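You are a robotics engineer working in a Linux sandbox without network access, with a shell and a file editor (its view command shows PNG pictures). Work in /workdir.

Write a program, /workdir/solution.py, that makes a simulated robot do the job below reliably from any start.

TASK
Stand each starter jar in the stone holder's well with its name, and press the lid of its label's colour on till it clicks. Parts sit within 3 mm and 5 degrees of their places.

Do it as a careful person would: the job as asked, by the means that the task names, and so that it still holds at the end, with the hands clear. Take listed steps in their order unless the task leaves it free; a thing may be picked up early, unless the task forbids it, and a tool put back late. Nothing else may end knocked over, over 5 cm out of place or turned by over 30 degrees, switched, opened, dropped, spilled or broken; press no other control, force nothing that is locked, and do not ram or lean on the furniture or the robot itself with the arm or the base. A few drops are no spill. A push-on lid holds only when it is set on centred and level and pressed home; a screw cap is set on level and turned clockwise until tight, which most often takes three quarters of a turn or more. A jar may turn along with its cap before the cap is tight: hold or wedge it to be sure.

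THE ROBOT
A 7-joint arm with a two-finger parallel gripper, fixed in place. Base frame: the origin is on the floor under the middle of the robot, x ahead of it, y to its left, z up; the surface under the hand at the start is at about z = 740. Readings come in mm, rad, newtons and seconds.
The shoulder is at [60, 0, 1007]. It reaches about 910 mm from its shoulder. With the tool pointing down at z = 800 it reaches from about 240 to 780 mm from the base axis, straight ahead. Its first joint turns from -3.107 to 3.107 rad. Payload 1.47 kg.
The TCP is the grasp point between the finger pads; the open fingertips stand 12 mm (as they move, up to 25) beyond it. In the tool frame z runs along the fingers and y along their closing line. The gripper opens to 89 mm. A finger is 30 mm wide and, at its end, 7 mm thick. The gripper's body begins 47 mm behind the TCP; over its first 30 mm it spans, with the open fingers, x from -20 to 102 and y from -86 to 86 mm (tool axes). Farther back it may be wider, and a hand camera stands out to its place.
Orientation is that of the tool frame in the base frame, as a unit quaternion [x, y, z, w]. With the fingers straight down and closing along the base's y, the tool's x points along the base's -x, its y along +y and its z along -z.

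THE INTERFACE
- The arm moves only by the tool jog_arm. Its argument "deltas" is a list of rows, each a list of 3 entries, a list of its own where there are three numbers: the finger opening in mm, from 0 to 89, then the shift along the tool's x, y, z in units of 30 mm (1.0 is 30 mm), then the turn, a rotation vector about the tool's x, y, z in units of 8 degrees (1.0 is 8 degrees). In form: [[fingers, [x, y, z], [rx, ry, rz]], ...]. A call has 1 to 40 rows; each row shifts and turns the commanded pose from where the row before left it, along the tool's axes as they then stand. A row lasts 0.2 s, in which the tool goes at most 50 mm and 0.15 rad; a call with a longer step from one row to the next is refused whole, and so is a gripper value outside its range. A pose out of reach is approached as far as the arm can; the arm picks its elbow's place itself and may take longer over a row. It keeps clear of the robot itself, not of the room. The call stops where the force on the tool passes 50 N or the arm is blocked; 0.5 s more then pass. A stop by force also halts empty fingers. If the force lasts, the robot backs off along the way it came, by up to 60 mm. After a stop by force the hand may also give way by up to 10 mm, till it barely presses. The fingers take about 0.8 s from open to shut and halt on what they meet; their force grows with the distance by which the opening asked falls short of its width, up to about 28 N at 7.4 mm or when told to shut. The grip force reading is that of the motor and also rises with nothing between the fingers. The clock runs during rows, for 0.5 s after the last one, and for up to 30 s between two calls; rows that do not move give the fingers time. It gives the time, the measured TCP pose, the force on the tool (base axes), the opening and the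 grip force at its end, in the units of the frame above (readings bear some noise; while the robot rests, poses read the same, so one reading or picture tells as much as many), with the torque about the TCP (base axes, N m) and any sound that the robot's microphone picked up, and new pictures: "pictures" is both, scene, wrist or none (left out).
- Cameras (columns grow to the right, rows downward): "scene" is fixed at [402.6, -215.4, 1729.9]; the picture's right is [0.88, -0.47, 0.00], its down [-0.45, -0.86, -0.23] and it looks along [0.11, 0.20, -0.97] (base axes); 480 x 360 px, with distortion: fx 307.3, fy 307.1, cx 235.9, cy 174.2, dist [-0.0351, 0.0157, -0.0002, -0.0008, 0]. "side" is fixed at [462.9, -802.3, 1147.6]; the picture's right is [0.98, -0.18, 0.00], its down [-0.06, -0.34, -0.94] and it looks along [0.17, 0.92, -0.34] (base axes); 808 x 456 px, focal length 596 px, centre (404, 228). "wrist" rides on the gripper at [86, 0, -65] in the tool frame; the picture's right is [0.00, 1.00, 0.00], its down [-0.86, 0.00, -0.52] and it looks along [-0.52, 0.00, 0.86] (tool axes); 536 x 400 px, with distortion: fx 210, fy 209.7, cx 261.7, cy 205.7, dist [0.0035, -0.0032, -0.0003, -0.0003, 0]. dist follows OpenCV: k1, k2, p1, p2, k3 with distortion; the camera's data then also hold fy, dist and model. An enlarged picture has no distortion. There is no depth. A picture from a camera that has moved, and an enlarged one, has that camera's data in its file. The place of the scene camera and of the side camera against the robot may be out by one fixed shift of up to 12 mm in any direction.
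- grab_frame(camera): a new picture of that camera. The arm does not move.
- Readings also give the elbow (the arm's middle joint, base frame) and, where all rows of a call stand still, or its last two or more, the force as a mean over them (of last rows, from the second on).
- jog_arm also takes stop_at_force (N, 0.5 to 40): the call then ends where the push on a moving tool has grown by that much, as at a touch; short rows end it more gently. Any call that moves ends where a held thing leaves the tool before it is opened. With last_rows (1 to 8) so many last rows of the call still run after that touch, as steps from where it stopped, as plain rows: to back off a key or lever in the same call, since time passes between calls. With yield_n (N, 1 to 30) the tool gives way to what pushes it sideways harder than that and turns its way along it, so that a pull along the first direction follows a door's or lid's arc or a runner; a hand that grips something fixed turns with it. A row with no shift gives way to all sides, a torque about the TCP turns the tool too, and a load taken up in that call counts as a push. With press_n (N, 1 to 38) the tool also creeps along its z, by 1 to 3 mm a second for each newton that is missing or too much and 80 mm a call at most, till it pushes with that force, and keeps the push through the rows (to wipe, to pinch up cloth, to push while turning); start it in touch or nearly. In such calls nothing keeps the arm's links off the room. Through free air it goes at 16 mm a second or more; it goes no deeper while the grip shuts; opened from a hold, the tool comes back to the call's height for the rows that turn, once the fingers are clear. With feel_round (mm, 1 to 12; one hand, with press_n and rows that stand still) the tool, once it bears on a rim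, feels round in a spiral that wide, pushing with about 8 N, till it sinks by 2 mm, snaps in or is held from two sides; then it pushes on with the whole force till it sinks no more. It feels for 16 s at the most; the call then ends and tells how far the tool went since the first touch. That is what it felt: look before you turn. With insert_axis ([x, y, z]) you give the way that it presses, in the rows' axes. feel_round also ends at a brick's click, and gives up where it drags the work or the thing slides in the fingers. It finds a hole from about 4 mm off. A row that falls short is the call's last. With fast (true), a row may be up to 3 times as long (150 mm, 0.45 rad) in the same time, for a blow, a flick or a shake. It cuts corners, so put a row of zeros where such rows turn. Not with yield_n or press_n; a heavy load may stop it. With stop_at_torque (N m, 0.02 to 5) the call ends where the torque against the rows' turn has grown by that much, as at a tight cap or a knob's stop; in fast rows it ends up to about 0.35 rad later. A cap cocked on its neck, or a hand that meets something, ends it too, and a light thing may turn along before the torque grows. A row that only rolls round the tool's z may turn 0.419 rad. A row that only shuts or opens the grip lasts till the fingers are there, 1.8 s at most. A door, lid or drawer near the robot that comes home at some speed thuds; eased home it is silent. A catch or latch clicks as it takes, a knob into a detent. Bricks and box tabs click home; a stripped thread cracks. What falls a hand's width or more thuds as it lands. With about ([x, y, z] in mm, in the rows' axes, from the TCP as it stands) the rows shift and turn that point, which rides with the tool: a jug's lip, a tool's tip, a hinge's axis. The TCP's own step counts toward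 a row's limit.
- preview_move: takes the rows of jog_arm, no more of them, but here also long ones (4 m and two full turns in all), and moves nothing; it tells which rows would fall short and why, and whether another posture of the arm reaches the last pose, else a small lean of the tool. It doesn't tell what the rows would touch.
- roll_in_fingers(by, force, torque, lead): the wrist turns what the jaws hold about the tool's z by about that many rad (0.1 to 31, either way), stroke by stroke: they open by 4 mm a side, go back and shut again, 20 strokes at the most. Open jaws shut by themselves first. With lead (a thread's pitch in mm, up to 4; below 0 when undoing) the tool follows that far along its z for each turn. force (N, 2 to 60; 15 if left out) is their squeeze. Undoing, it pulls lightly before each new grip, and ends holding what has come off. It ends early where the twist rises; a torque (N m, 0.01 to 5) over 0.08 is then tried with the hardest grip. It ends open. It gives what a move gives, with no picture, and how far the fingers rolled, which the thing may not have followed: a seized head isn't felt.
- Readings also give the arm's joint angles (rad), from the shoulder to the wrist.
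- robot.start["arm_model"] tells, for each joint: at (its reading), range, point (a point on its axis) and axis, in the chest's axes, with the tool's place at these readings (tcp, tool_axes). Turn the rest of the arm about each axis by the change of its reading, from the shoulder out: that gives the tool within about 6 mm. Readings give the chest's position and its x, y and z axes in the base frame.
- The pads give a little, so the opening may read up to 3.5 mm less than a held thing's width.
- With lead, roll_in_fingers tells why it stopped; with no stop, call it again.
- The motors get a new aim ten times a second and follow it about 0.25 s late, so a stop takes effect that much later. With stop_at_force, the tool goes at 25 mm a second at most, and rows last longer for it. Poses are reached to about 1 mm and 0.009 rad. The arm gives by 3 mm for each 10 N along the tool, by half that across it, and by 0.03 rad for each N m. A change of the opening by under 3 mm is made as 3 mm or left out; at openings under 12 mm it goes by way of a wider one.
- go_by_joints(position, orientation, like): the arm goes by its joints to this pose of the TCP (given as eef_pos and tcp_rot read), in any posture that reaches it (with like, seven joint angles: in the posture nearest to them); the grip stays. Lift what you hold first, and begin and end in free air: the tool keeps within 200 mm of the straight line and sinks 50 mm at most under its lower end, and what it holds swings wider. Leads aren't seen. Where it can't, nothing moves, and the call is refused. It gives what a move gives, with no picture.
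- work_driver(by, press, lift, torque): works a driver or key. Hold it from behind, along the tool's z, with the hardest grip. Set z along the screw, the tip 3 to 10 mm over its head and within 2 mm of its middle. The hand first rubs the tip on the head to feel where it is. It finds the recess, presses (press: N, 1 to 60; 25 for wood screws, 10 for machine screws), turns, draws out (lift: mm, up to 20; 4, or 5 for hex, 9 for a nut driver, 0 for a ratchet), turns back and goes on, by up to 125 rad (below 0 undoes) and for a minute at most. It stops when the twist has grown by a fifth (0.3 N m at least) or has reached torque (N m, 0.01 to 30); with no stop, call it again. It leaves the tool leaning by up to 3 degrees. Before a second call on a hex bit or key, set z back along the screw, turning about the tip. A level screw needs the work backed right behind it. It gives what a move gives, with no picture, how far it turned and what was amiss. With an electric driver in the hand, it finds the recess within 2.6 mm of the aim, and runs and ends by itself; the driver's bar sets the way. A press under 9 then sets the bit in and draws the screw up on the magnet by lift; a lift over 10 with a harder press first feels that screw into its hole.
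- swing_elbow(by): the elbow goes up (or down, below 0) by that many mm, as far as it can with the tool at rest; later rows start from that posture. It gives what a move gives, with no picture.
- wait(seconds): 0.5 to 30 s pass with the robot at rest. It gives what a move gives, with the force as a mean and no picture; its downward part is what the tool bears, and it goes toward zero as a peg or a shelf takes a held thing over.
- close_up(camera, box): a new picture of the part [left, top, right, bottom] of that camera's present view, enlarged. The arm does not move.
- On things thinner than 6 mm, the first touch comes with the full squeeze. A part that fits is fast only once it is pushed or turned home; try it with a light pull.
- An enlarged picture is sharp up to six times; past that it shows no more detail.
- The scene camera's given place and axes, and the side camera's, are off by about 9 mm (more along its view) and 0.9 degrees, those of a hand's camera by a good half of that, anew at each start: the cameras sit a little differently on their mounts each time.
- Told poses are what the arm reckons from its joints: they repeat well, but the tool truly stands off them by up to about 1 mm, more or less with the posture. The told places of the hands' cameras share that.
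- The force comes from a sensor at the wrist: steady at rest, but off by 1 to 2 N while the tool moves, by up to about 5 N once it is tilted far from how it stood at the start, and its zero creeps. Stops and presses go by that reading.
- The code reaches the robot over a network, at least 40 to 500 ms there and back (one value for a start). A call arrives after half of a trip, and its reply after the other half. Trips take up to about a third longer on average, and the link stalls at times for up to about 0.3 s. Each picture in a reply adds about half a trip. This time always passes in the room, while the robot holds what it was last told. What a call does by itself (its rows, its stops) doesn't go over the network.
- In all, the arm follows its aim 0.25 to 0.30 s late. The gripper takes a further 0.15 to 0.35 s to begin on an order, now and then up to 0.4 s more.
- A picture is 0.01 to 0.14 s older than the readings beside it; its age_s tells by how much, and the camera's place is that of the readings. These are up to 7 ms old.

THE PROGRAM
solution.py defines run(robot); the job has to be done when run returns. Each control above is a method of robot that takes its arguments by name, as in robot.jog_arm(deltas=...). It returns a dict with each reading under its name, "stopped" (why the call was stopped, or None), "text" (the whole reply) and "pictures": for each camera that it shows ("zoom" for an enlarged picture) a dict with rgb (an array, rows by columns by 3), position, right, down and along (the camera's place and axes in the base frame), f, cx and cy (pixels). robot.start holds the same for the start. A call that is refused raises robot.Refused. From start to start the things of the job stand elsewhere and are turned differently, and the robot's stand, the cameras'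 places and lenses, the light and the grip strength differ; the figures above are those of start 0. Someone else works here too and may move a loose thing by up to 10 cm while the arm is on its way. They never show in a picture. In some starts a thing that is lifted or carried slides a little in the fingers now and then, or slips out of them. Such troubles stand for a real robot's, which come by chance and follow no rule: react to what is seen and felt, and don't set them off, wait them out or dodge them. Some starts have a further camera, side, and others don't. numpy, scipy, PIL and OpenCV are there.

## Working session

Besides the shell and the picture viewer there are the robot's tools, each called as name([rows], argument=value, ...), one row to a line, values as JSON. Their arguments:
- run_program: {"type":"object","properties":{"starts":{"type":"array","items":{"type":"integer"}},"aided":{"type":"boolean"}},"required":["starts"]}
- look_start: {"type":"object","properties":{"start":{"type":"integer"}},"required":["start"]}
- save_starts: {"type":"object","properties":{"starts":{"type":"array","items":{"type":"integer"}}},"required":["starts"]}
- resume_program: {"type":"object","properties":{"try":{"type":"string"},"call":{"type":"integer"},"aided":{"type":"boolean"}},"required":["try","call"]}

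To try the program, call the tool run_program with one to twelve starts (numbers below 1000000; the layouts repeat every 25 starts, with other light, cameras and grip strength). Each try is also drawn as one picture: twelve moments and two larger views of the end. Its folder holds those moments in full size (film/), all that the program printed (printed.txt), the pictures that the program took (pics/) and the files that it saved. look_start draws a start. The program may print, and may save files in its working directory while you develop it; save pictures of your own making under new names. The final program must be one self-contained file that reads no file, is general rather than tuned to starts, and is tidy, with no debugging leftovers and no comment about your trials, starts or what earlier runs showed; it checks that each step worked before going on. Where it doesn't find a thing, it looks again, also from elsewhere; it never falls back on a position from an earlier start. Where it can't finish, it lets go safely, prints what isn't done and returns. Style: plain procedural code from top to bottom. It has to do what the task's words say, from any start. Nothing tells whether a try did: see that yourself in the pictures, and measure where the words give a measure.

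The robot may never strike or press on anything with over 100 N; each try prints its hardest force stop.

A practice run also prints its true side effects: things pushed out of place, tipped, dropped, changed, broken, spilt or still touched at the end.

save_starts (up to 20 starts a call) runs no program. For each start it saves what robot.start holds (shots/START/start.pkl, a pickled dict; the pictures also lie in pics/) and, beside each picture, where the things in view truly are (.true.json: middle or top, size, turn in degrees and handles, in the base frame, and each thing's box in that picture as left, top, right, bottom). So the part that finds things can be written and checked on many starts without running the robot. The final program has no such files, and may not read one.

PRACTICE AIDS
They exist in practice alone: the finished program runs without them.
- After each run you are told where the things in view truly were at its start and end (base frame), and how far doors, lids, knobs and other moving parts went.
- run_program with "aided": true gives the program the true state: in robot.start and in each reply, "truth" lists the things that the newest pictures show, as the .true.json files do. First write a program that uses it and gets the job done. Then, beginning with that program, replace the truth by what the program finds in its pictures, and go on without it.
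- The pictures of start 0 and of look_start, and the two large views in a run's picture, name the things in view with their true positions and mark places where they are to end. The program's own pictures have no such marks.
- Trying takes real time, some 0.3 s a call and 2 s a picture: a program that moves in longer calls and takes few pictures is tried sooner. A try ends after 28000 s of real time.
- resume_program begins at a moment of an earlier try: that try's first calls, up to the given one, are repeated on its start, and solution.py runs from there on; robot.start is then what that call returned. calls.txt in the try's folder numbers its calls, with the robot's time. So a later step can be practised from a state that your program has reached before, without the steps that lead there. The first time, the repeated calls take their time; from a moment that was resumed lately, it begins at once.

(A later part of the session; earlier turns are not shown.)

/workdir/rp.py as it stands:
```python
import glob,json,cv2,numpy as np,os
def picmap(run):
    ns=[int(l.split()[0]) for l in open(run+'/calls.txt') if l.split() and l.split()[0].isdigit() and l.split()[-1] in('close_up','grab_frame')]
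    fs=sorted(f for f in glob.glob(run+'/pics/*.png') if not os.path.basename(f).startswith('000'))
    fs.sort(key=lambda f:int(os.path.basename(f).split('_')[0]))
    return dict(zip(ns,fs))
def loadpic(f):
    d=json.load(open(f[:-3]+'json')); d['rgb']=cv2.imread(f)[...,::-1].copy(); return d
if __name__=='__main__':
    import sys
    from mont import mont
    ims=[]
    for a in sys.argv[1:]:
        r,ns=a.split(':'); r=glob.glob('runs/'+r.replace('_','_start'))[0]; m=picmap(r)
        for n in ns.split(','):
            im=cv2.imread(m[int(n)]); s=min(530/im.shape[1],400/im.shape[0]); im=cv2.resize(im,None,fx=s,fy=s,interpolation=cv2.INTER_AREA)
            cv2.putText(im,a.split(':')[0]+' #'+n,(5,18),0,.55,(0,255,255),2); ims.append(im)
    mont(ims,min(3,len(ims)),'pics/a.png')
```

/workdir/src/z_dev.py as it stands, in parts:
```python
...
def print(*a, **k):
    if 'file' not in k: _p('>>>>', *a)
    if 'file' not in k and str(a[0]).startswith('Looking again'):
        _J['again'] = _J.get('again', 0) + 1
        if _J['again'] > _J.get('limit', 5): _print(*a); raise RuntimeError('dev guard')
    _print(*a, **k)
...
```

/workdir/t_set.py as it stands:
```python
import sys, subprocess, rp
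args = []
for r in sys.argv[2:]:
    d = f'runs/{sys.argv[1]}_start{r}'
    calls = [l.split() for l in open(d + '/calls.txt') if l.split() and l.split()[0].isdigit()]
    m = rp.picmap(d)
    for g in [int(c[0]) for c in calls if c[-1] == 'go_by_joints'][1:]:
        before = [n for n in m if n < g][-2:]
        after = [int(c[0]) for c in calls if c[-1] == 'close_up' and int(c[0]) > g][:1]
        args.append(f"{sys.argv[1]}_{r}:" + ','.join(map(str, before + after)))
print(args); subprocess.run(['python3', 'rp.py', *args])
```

View /workdir/pics/a.png

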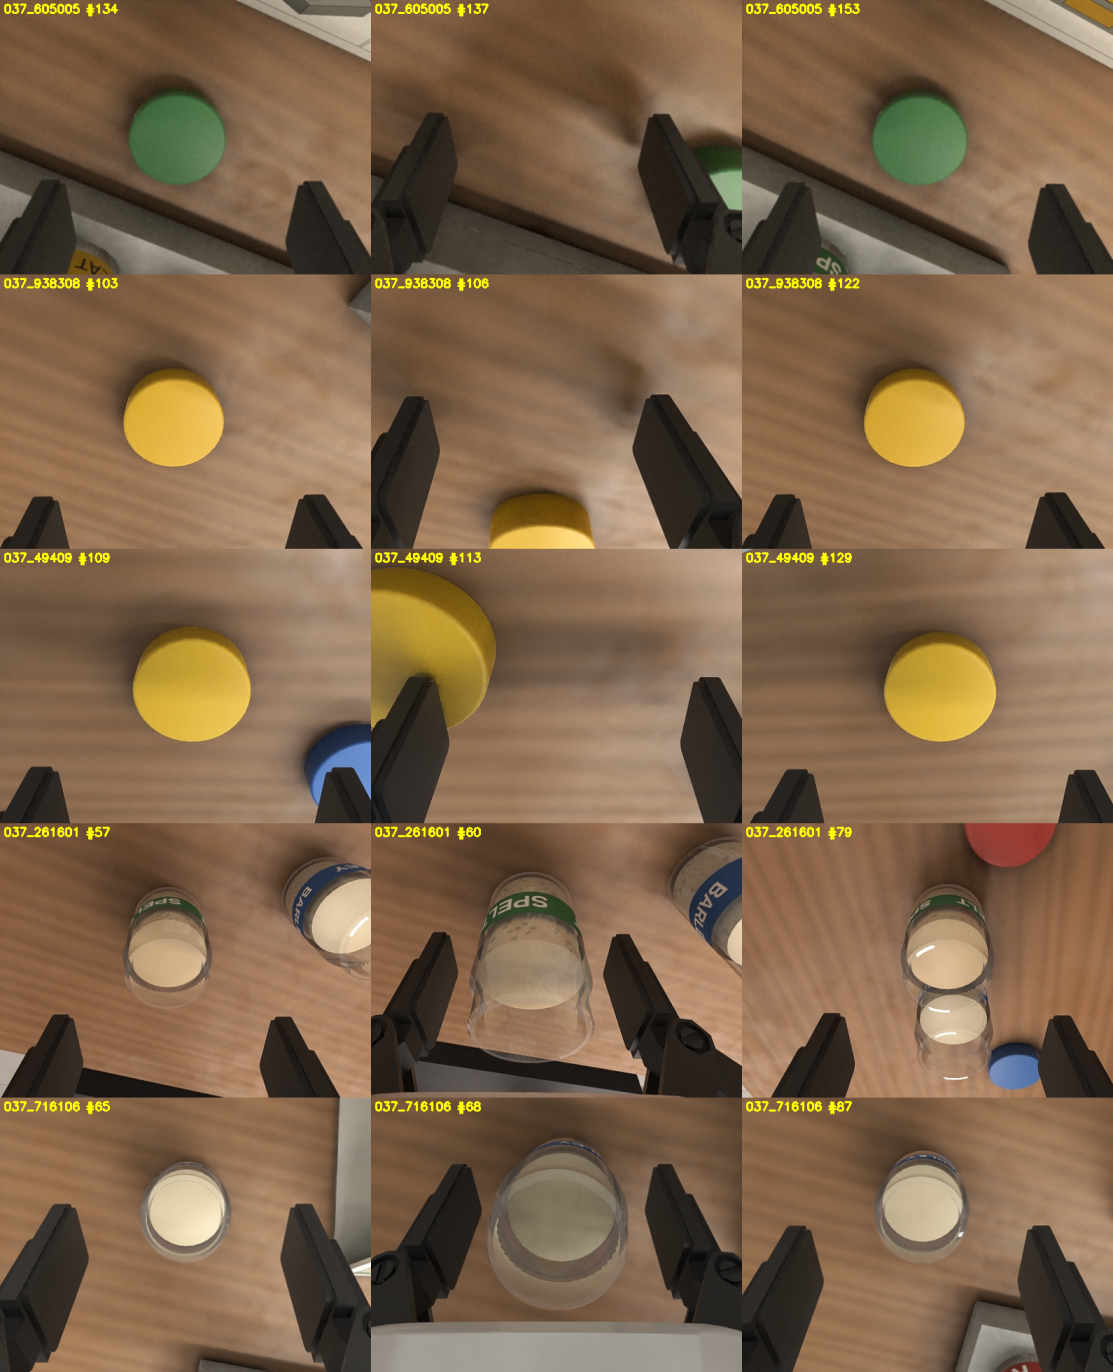

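View /workdir/pics/ends.png

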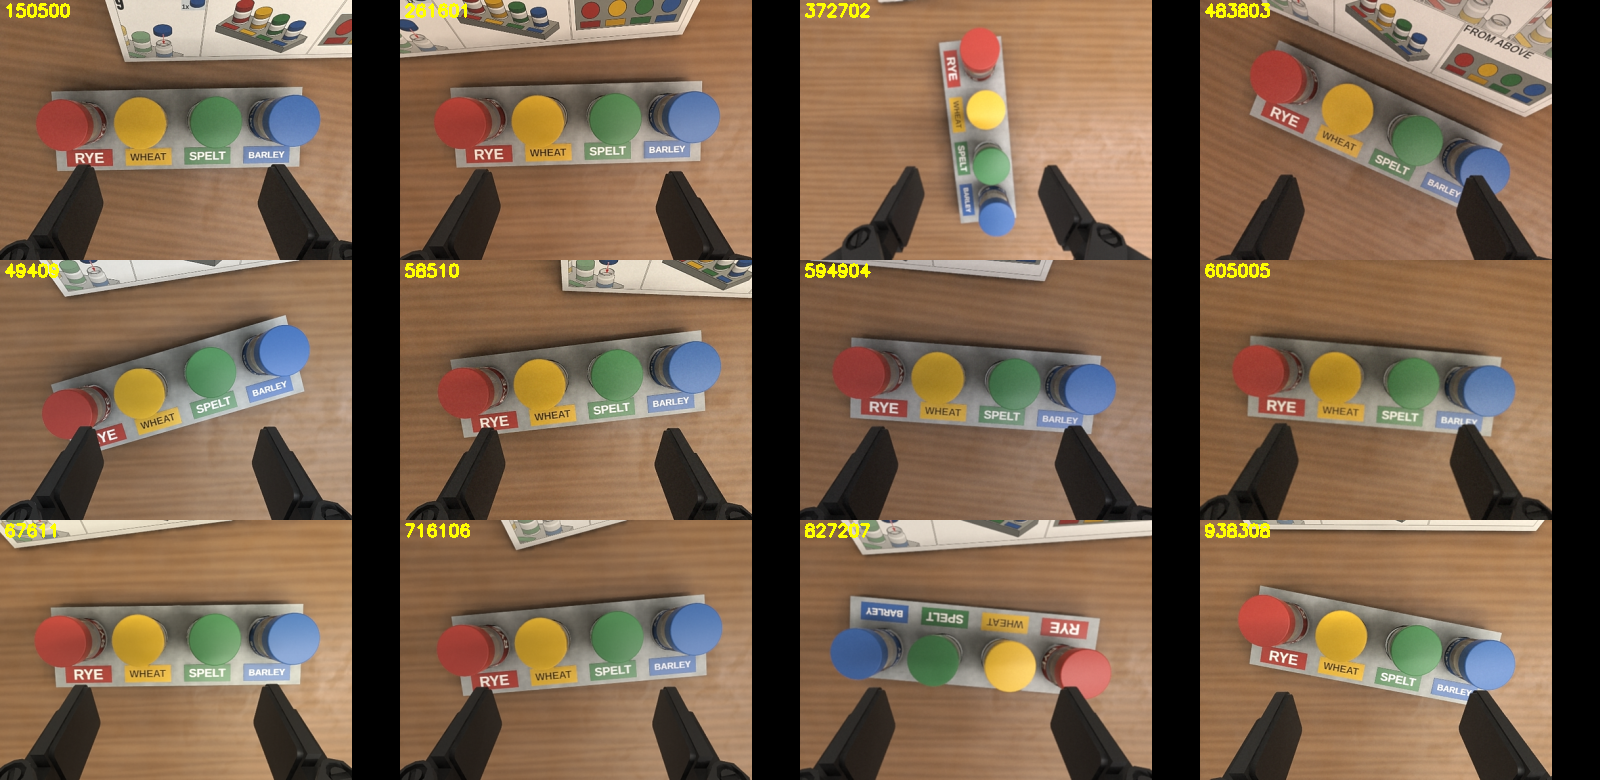

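run_program(starts=[171712,282813,393914,404015,515116,626217,737318,848419,959520,160621,271722,382823], aided=false)

```text
start 171712: the program ran to its end; ended at 302 s after 194 calls; force stops 0; side effects: none; picture: runs/038_start171712/film.png
truly, at the start (base frame, mm): jar holder middle [687.0, 25.0, 756.0], turned 94.0 degrees; rye starter jar middle [403.0, -102.0, 781.0], turned -51.0 degrees; wheat starter jar middle [871.0, -292.0, 781.0], turned 178.0 degrees; spelt starter jar middle [569.0, 242.0, 781.0], turned 109.0 degrees; barley starter jar middle [677.0, 333.0, 781.0], turned -159.0 degrees; red lid middle [558.0, -22.0, 748.0], turned -124.0 degrees; yellow lid middle [503.0, 349.0, 748.0], turned 178.0 degrees; green lid middle [778.0, -271.0, 748.0], turned -8.0 degrees; blue lid middle [551.0, -139.0, 748.0], turned 42.0 degrees
truly, at the end (base frame, mm): jar holder middle [687.0, 25.0, 756.0], turned 94.0 degrees; rye starter jar middle [683.0, -97.0, 793.0], turned -43.0 degrees; wheat starter jar middle [677.0, -16.0, 793.0], turned -164.0 degrees; spelt starter jar middle [672.0, 65.0, 793.0], turned 139.0 degrees; barley starter jar middle [667.0, 146.0, 793.0], turned -134.0 degrees; red lid middle [683.0, -97.0, 830.0], turned 120.0 degrees; yellow lid middle [677.0, -16.0, 830.0], turned 90.0 degrees; green lid middle [672.0, 65.0, 830.0], turned 78.0 degrees; blue lid middle [667.0, 146.0, 830.0], turned 111.0 degrees
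All jars stand in their wells with their lids on.

start 282813: the program ran to its end; ended at 311 s after 160 calls; force stops 0; side effects: none; picture: runs/038_start282813/film.png
truly, at the start (base frame, mm): jar holder middle [680.0, -50.0, 756.0], turned -90.0 degrees; rye starter jar middle [770.0, -313.0, 781.0], turned 147.0 degrees; wheat starter jar middle [623.0, -407.0, 781.0], turned 104.0 degrees; spelt starter jar middle [687.0, 211.0, 781.0], turned 130.0 degrees; barley starter jar middle [651.0, 323.0, 781.0], turned -148.0 degrees; red lid middle [525.0, -57.0, 748.0], turned -105.0 degrees; yellow lid middle [792.0, 141.0, 748.0], turned -76.0 degrees; green lid middle [782.0, 33.0, 748.0], turned -174.0 degrees; blue lid middle [543.0, -224.0, 748.0], turned -14.0 degrees
truly, at the end (base frame, mm): jar holder middle [680.0, -50.0, 756.0], turned -90.0 degrees; rye starter jar middle [691.0, 73.0, 793.0], turned 178.0 degrees; wheat starter jar middle [693.0, -9.0, 793.0], turned -172.0 degrees; spelt starter jar middle [691.0, -90.0, 793.0], turned 64.0 degrees; barley starter jar middle [692.0, -172.0, 793.0], turned 133.0 degrees; red lid middle [691.0, 73.0, 830.0], turned -42.0 degrees; yellow lid middle [693.0, -9.0, 830.0], turned -19.0 degrees; green lid middle [691.0, -90.0, 830.0], turned 107.0 degrees; blue lid middle [692.0, -172.0, 830.0], turned -45.0 degrees
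All jars stand in their wells with their lids on.

start 393914: the program ran to its end; ended at 299 s after 185 calls; force stops 0; side effects: none; picture: runs/038_start393914/film.png
truly, at the start (base frame, mm): jar holder middle [443.0, 22.0, 756.0], turned -26.0 degrees; rye starter jar middle [529.0, -164.0, 781.0], turned -108.0 degrees; wheat starter jar middle [681.0, -122.0, 781.0], turned 136.0 degrees; spelt starter jar middle [451.0, 240.0, 781.0], turned 137.0 degrees; barley starter jar middle [615.0, 204.0, 781.0], turned 84.0 degrees; red lid middle [741.0, 21.0, 748.0], turned -26.0 degrees; yellow lid middle [720.0, 151.0, 748.0], turned 10.0 degrees; green lid middle [704.0, -260.0, 748.0], turned 3.0 degrees; blue lid middle [848.0, -181.0, 748.0], turned 94.0 degrees
truly, at the end (base frame, mm): jar holder middle [443.0, 22.0, 756.0], turned -26.0 degrees; rye starter jar middle [337.0, 87.0, 793.0], turned 49.0 degrees; wheat starter jar middle [410.0, 50.0, 793.0], turned 156.0 degrees; spelt starter jar middle [484.0, 14.0, 793.0], turned 107.0 degrees; barley starter jar middle [558.0, -22.0, 793.0], turned 62.0 degrees; red lid middle [337.0, 87.0, 830.0], turned 107.0 degrees; yellow lid middle [410.0, 50.0, 830.0], turned 5.0 degrees; green lid middle [484.0, 14.0, 830.0], turned 32.0 degrees; blue lid middle [558.0, -22.0, 830.0], turned 98.0 degrees
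All jars stand in their wells with their lids on.

start 404015: the program ran to its end; ended at 303 s after 173 calls; force stops 0; side effects: none; picture: runs/038_start404015/film.png
truly, at the start (base frame, mm): jar holder middle [658.0, -92.0, 756.0], turned -96.0 degrees; rye starter jar middle [774.0, -331.0, 781.0], turned -128.0 degrees; wheat starter jar middle [528.0, -321.0, 781.0], turned -74.0 degrees; spelt starter jar middle [732.0, 338.0, 781.0], turned 39.0 degrees; barley starter jar middle [739.0, 207.0, 781.0], turned -163.0 degrees; red lid middle [608.0, 153.0, 748.0], turned -108.0 degrees; yellow lid middle [515.0, -5.0, 748.0], turned -5.0 degrees; green lid middle [784.0, -156.0, 748.0], turned -89.0 degrees; blue lid middle [489.0, -141.0, 748.0], turned 139.0 degrees
truly, at the end (base frame, mm): jar holder middle [658.0, -92.0, 756.0], turned -96.0 degrees; rye starter jar middle [681.0, 29.0, 793.0], turned -99.0 degrees; wheat starter jar middle [673.0, -53.0, 793.0], turned 5.0 degrees; spelt starter jar middle [666.0, -134.0, 793.0], turned -50.0 degrees; barley starter jar middle [658.0, -215.0, 793.0], turned 120.0 degrees; red lid middle [681.0, 29.0, 830.0], turned -100.0 degrees; yellow lid middle [673.0, -53.0, 830.0], turned 49.0 degrees; green lid middle [666.0, -134.0, 830.0], turned -109.0 degrees; blue lid middle [658.0, -215.0, 830.0], turned 96.0 degrees
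All jars stand in their wells with their lids on.

start 515116: the program ran to its end; ended at 377 s after 190 calls; force stops 0; side effects: none; picture: runs/038_start515116/film.png
truly, at the start (base frame, mm): jar holder middle [723.0, -89.0, 756.0], turned 100.0 degrees; rye starter jar middle [487.0, -270.0, 781.0], turned 59.0 degrees; wheat starter jar middle [578.0, -229.0, 781.0], turned -120.0 degrees; spelt starter jar middle [622.0, 164.0, 781.0], turned 82.0 degrees; barley starter jar middle [676.0, 260.0, 781.0], turned 58.0 degrees; red lid middle [419.0, -39.0, 748.0], turned -83.0 degrees; yellow lid middle [572.0, 61.0, 748.0], turned 19.0 degrees; green lid middle [710.0, -381.0, 748.0], turned 114.0 degrees; blue lid middle [461.0, -141.0, 748.0], turned 34.0 degrees
truly, at the end (base frame, mm): jar holder middle [723.0, -89.0, 756.0], turned 100.0 degrees; rye starter jar middle [733.0, -212.0, 793.0], turned 63.0 degrees; wheat starter jar middle [719.0, -132.0, 793.0], turned -138.0 degrees; spelt starter jar middle [703.0, -51.0, 793.0], turned 21.0 degrees; barley starter jar middle [688.0, 30.0, 793.0], turned -10.0 degrees; red lid middle [733.0, -212.0, 830.0], turned -125.0 degrees; yellow lid middle [719.0, -132.0, 830.0], turned -50.0 degrees; green lid middle [703.0, -51.0, 830.0], turned 102.0 degrees; blue lid middle [688.0, 30.0, 830.0], turned -21.0 degrees
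Looking again: the blue lid slipped out of the fingers.
All jars stand in their wells with their lids on.

start 626217: the program ran to its end; ended at 315 s after 177 calls; force stops 0; side effects: none; picture: runs/038_start626217/film.png
truly, at the start (base frame, mm): jar holder middle [680.0, 0.0, 756.0], turned -90.0 degrees; rye starter jar middle [454.0, -194.0, 781.0], turned -94.0 degrees; wheat starter jar middle [761.0, -281.0, 781.0], turned 85.0 degrees; spelt starter jar middle [493.0, 25.0, 781.0], turned 90.0 degrees; barley starter jar middle [515.0, 302.0, 781.0], turned 177.0 degrees; red lid middle [623.0, 252.0, 748.0], turned -122.0 degrees; yellow lid middle [594.0, 421.0, 748.0], turned -32.0 degrees; green lid middle [783.0, -68.0, 748.0], turned -98.0 degrees; blue lid middle [562.0, -186.0, 748.0], turned -78.0 degrees
truly, at the end (base frame, mm): jar holder middle [680.0, 0.0, 756.0], turned -90.0 degrees; rye starter jar middle [691.0, 122.0, 793.0], turned -53.0 degrees; wheat starter jar middle [691.0, 40.0, 793.0], turned 158.0 degrees; spelt starter jar middle [691.0, -41.0, 793.0], turned 28.0 degrees; barley starter jar middle [691.0, -123.0, 793.0], turned 93.0 degrees; red lid middle [691.0, 122.0, 830.0], turned -95.0 degrees; yellow lid middle [691.0, 40.0, 830.0], turned -18.0 degrees; green lid middle [691.0, -41.0, 830.0], turned -176.0 degrees; blue lid middle [691.0, -123.0, 830.0], turned -109.0 degrees
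All jars stand in their wells with their lids on.

start 737318: the program ran to its end; ended at 277 s after 194 calls; force stops 0; side effects: none; picture: runs/038_start737318/film.png
truly, at the start (base frame, mm): jar holder middle [569.0, -124.0, 756.0], turned -3.0 degrees; rye starter jar middle [686.0, -374.0, 781.0], turned 138.0 degrees; wheat starter jar middle [594.0, -346.0, 781.0], turned -142.0 degrees; spelt starter jar middle [610.0, 36.0, 781.0], turned 48.0 degrees; barley starter jar middle [596.0, 209.0, 781.0], turned 82.0 degrees; red lid middle [430.0, 82.0, 748.0], turned 170.0 degrees; yellow lid middle [753.0, 65.0, 748.0], turned -13.0 degrees; green lid middle [499.0, -511.0, 748.0], turned 146.0 degrees; blue lid middle [496.0, -307.0, 748.0], turned 133.0 degrees
truly, at the end (base frame, mm): jar holder middle [569.0, -124.0, 756.0], turned -3.0 degrees; rye starter jar middle [446.0, -104.0, 793.0], turned 154.0 degrees; wheat starter jar middle [528.0, -109.0, 793.0], turned -122.0 degrees; spelt starter jar middle [609.0, -114.0, 793.0], turned 33.0 degrees; barley starter jar middle [693.0, -119.0, 793.0], turned 50.0 degrees; red lid middle [446.0, -104.0, 830.0], turned 143.0 degrees; yellow lid middle [528.0, -109.0, 830.0], turned -31.0 degrees; green lid middle [609.0, -114.0, 830.0], turned -179.0 degrees; blue lid middle [693.0, -119.0, 830.0], turned 158.0 degrees
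All jars stand in their wells with their lids on.

start 848419: the program ran to its end; ended at 274 s after 166 calls; force stops 0; side effects: none; picture: runs/038_start848419/film.png
truly, at the start (base frame, mm): jar holder middle [742.0, 44.0, 756.0], turned -88.0 degrees; rye starter jar middle [447.0, -112.0, 781.0], turned -86.0 degrees; wheat starter jar middle [445.0, 8.0, 781.0], turned -113.0 degrees; spelt starter jar middle [526.0, 77.0, 781.0], turned -176.0 degrees; barley starter jar middle [573.0, 178.0, 781.0], turned -172.0 degrees; red lid middle [682.0, 343.0, 748.0], turned 5.0 degrees; yellow lid middle [564.0, 285.0, 748.0], turned -28.0 degrees; green lid middle [686.0, -238.0, 748.0], turned 77.0 degrees; blue lid middle [608.0, -45.0, 748.0], turned -11.0 degrees
truly, at the end (base frame, mm): jar holder middle [742.0, 44.0, 756.0], turned -88.0 degrees; rye starter jar middle [750.0, 167.0, 793.0], turned -56.0 degrees; wheat starter jar middle [753.0, 85.0, 793.0], turned -57.0 degrees; spelt starter jar middle [754.0, 4.0, 793.0], turned 124.0 degrees; barley starter jar middle [757.0, -78.0, 793.0], turned 122.0 degrees; red lid middle [750.0, 167.0, 830.0], turned 29.0 degrees; yellow lid middle [753.0, 85.0, 830.0], turned -1.0 degrees; green lid middle [754.0, 4.0, 830.0], turned 159.0 degrees; blue lid middle [757.0, -78.0, 830.0], turned -65.0 degrees
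All jars stand in their wells with their lids on.

start 959520: the program ran to its end; ended at 302 s after 179 calls; force stops 0; side effects: none; picture: runs/038_start959520/film.png
truly, at the start (base frame, mm): jar holder middle [714.0, -80.0, 756.0], turned 92.0 degrees; rye starter jar middle [501.0, -202.0, 781.0], turned -91.0 degrees; wheat starter jar middle [826.0, -390.0, 781.0], turned -32.0 degrees; spelt starter jar middle [622.0, 220.0, 781.0], turned 68.0 degrees; barley starter jar middle [602.0, 359.0, 781.0], turned 14.0 degrees; red lid middle [473.0, 34.0, 748.0], turned 114.0 degrees; yellow lid middle [470.0, 154.0, 748.0], turned 6.0 degrees; green lid middle [575.0, -118.0, 748.0], turned 116.0 degrees; blue lid middle [617.0, -423.0, 748.0], turned 20.0 degrees
truly, at the end (base frame, mm): jar holder middle [714.0, -80.0, 756.0], turned 92.0 degrees; rye starter jar middle [706.0, -203.0, 793.0], turned -84.0 degrees; wheat starter jar middle [703.0, -122.0, 793.0], turned -5.0 degrees; spelt starter jar middle [700.0, -40.0, 793.0], turned -7.0 degrees; barley starter jar middle [698.0, 41.0, 793.0], turned 34.0 degrees; red lid middle [706.0, -203.0, 830.0], turned 50.0 degrees; yellow lid middle [703.0, -122.0, 830.0], turned -63.0 degrees; green lid middle [700.0, -40.0, 830.0], turned 116.0 degrees; blue lid middle [698.0, 41.0, 830.0], turned 111.0 degrees
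All jars stand in their wells with their lids on.

start 160621: the program ran to its end; ended at 348 s after 217 calls; force stops 0; side effects: none; picture: runs/038_start160621/film.png
truly, at the start (base frame, mm): jar holder middle [601.0, -173.0, 756.0], turned 159.0 degrees; rye starter jar middle [530.0, -471.0, 781.0], turned 6.0 degrees; wheat starter jar middle [535.0, -347.0, 781.0], turned -166.0 degrees; spelt starter jar middle [649.0, 16.0, 781.0], turned -53.0 degrees; barley starter jar middle [494.0, 175.0, 781.0], turned 126.0 degrees; red lid middle [731.0, 156.0, 748.0], turned 76.0 degrees; yellow lid middle [760.0, 40.0, 748.0], turned -147.0 degrees; green lid middle [793.0, -399.0, 748.0], turned 79.0 degrees; blue lid middle [639.0, -340.0, 748.0], turned 117.0 degrees
truly, at the end (base frame, mm): jar holder middle [601.0, -173.0, 756.0], turned 159.0 degrees; rye starter jar middle [710.0, -228.0, 793.0], turned 30.0 degrees; wheat starter jar middle [634.0, -199.0, 793.0], turned -148.0 degrees; spelt starter jar middle [558.0, -168.0, 793.0], turned -67.0 degrees; barley starter jar middle [481.0, -139.0, 793.0], turned 85.0 degrees; red lid middle [710.0, -228.0, 830.0], turned 43.0 degrees; yellow lid middle [634.0, -199.0, 830.0], turned -169.0 degrees; green lid middle [558.0, -168.0, 830.0], turned 112.0 degrees; blue lid middle [481.0, -139.0, 830.0], turned 151.0 degrees
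Looking again: the spelt jar slipped out of the fingers.
All jars stand in their wells with their lids on.

start 271722: the program ran to its end; ended at 333 s after 185 calls; force stops 0; side effects: none; picture: runs/038_start271722/film.png
truly, at the start (base frame, mm): jar holder middle [643.0, -52.0, 756.0], turned -90.0 degrees; rye starter jar middle [765.0, -355.0, 781.0], turned -52.0 degrees; wheat starter jar middle [508.0, -125.0, 781.0], turned -47.0 degrees; spelt starter jar middle [610.0, 191.0, 781.0], turned 39.0 degrees; barley starter jar middle [511.0, 157.0, 781.0], turned 173.0 degrees; red lid middle [462.0, -1.0, 748.0], turned 137.0 degrees; yellow lid middle [790.0, 272.0, 748.0], turned 168.0 degrees; green lid middle [661.0, -380.0, 748.0], turned 71.0 degrees; blue lid middle [407.0, -252.0, 748.0], turned -169.0 degrees
truly, at the end (base frame, mm): jar holder middle [643.0, -52.0, 756.0], turned -90.0 degrees; rye starter jar middle [654.0, 71.0, 793.0], turned -18.0 degrees; wheat starter jar middle [654.0, -11.0, 793.0], turned 18.0 degrees; spelt starter jar middle [654.0, -92.0, 793.0], turned -29.0 degrees; barley starter jar middle [653.0, -174.0, 793.0], turned 99.0 degrees; red lid middle [654.0, 71.0, 830.0], turned -166.0 degrees; yellow lid middle [654.0, -11.0, 830.0], turned -154.0 degrees; green lid middle [654.0, -92.0, 830.0], turned 43.0 degrees; blue lid middle [653.0, -174.0, 830.0], turned 171.0 degrees
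All jars stand in their wells with their lids on.

start 382823: the program ran to its end; ended at 432 s after 257 calls; force stops 0; side effects: none; picture: runs/038_start382823/film.png
truly, at the start (base frame, mm): jar holder middle [703.0, 89.0, 756.0], turned -83.0 degrees; rye starter jar middle [553.0, -160.0, 781.0], turned 141.0 degrees; wheat starter jar middle [507.0, -277.0, 781.0], turned -144.0 degrees; spelt starter jar middle [526.0, 325.0, 781.0], turned 103.0 degrees; barley starter jar middle [771.0, 351.0, 781.0], turned -132.0 degrees; red lid middle [522.0, 71.0, 748.0], turned 149.0 degrees; yellow lid middle [532.0, 171.0, 748.0], turned 179.0 degrees; green lid middle [831.0, -202.0, 748.0], turned -155.0 degrees; blue lid middle [685.0, -283.0, 748.0], turned 66.0 degrees
truly, at the end (base frame, mm): jar holder middle [703.0, 89.0, 756.0], turned -83.0 degrees; rye starter jar middle [700.0, 212.0, 793.0], turned 169.0 degrees; wheat starter jar middle [709.0, 131.0, 793.0], turned -50.0 degrees; spelt starter jar middle [719.0, 49.0, 793.0], turned 120.0 degrees; barley starter jar middle [728.0, -32.0, 793.0], turned 140.0 degrees; red lid middle [700.0, 212.0, 830.0], turned -151.0 degrees; yellow lid middle [709.0, 131.0, 830.0], turned -139.0 degrees; green lid middle [719.0, 49.0, 830.0], turned -76.0 degrees; blue lid middle [728.0, -32.0, 830.0], turned 37.0 degrees
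Looking again: the rye jar is not where it was.
Looking again: the rye jar slipped out of the fingers.
Looking again: the spelt jar slipped out of the fingers.
Looking again: the barley jar slipped out of the fingers.
All jars stand in their wells with their lids on.
```

```bash
cd /workdir && python3 t_set.py 038 382823 515116 160621 && python3 -c "
import cv2; im=cv2.imread('pics/a.png'); print(im.shape); cv2.imwrite('pics/a.png', cv2.resize(im,None,fx=.62,fy=.62,interpolation=cv2.INTER_AREA))"
python3 - <<'E'
import cv2, glob, numpy as np, sys
sys.path.insert(0,'/workdir'); import rp
ims=[]
for d in sorted(glob.glob('/workdir/runs/038_*')):
    m=rp.picmap(d); im=cv2.imread(m[max(m)]); s=min(350/im.shape[1],250/im.shape[0]); im=cv2.resize(im,None,fx=s,fy=s,interpolation=cv2.INTER_AREA)
    c=np.zeros((250,350,3),np.uint8); c[:im.shape[0],:im.shape[1]]=im; cv2.putText(c,d.split('start')[1],(4,16),0,.55,(0,255,255),2); ims.append(c)
cv2.imwrite('/workdir/pics/ends.png',np.vstack([np.hstack(ims[i:i+4]) for i in range(0,12,4)]))
E
awk '{printf "%s:%s:%s ", $1,$2,substr($4,1,4)}' runs/038_start382823/calls.txt | cut -c200-2200
```

```text
['038_382823:17,19,33', '038_382823:33,36,55', '038_382823:94,97,116', '038_382823:139,142,161', '038_515116:145,148,167', '038_160621:57,60,79']
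(2352, 1590, 3)
:clos 18:34.7:jog_ 19:34.8:clos 20:37.6:jog_ 21:38.6:go_b 22:39.6:jog_ 23:39.7:grab 24:42.3:jog_ 25:42.4:grab 26:45.0:jog_ 27:45.0:grab 28:47.3:jog_ 29:47.4:grab 30:50.6:jog_ 31:50.7:grab 32:57.6:jog_ 33:57.7:clos 34:58.6:jog_ 35:63.2:jog_ 36:63.3:clos 37:65.6:jog_ 38:66.5:jog_ 39:68.9:jog_ 40:71.0:jog_ 41:72.4:jog_ 42:75.1:jog_ 43:76.1:go_b 44:77.1:jog_ 45:77.2:grab 46:79.8:jog_ 47:79.8:grab 48:82.4:jog_ 49:82.5:grab 50:84.8:jog_ 51:84.9:grab 52:88.1:jog_ 53:88.2:grab 54:94.8:jog_ 55:94.9:clos 56:95.8:jog_ 57:100.4:jog_ 58:100.5:clos 59:102.8:jog_ 60:103.7:jog_ 61:109.1:jog_ 62:109.2:clos 63:110.3:jog_ 64:110.4:clos 65:111.9:jog_ 66:113.1:jog_ 67:113.2:clos 68:114.1:jog_ 69:114.2:clos 70:115.1:jog_ 71:115.2:clos 72:116.1:jog_ 73:116.2:clos 74:118.7:jog_ 75:120.2:jog_ 76:121.6:jog_ 77:121.7:clos 78:126.1:jog_ 79:126.2:clos 80:127.1:jog_ 81:132.0:jog_ 82:132.1:clos 83:134.1:jog_ 84:134.9:jog_ 85:140.9:jog_ 86:141.1:clos 87:142.0:jog_ 88:142.1:clos 89:144.6:jog_ 90:146.0:jog_ 91:147.4:jog_ 92:147.5:clos 93:150.6:jog_ 94:150.7:clos 95:151.6:jog_ 96:156.2:jog_ 97:156.3:clos 98:158.6:jog_ 99:159.4:jog_ 100:161.6:jog_ 101:163.5:jog_ 102:164.9:jog_ 103:169.3:jog_ 104:170.3:go_b 105:171.3:jog_ 106:171.4:grab 107:173.9:jog_ 108:174.0:grab 109:176.6:jog_ 110:176.7:grab 111:179.0:jog_ 112:179.1:grab 113:182.3:jog_ 114:182.4:grab 115:191.2:jog_ 116:191.3:clos 117:192.2:jog_ 118:197.0:jog_ 119:197.1:clos 120:199.3:jog_ 121:200.3:jog_ 122:208.4:jog_ 123:208.5:clos 124:209.5:jog_ 125:209.6:clos 126:210.5:jog_ 127:210.6:clos 128:211.5:jog_ 129:211.6:clos 130:212.5:jog_ 131:212.6:clos 132:213.5:jog_ 133:213.6:clos 134:216.1:jog_ 135:217.5:jog_ 136:218.9:jog_ 137:219.0:clos 138:222.2:jog_ 139:222.3:clos 140:223.3:jog_ 141:228.1:jog_ 142:228.2:clos 143:230.4:jog_ 144:232.1:jog_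 145:234.2:jog_ 146:236.8:jog_ 147:238.3:jog_ 148:243.3:jog_ 149:244.4:go_b 150:245.4:jog_ 151:245.5:grab 152:248.1:jog_ 153:248.2:grab 154:250.8:jog_ 155:250.9:grab 156:253.2:jog_ 157:253.3:grab 158:256.7:jog_ 1
```

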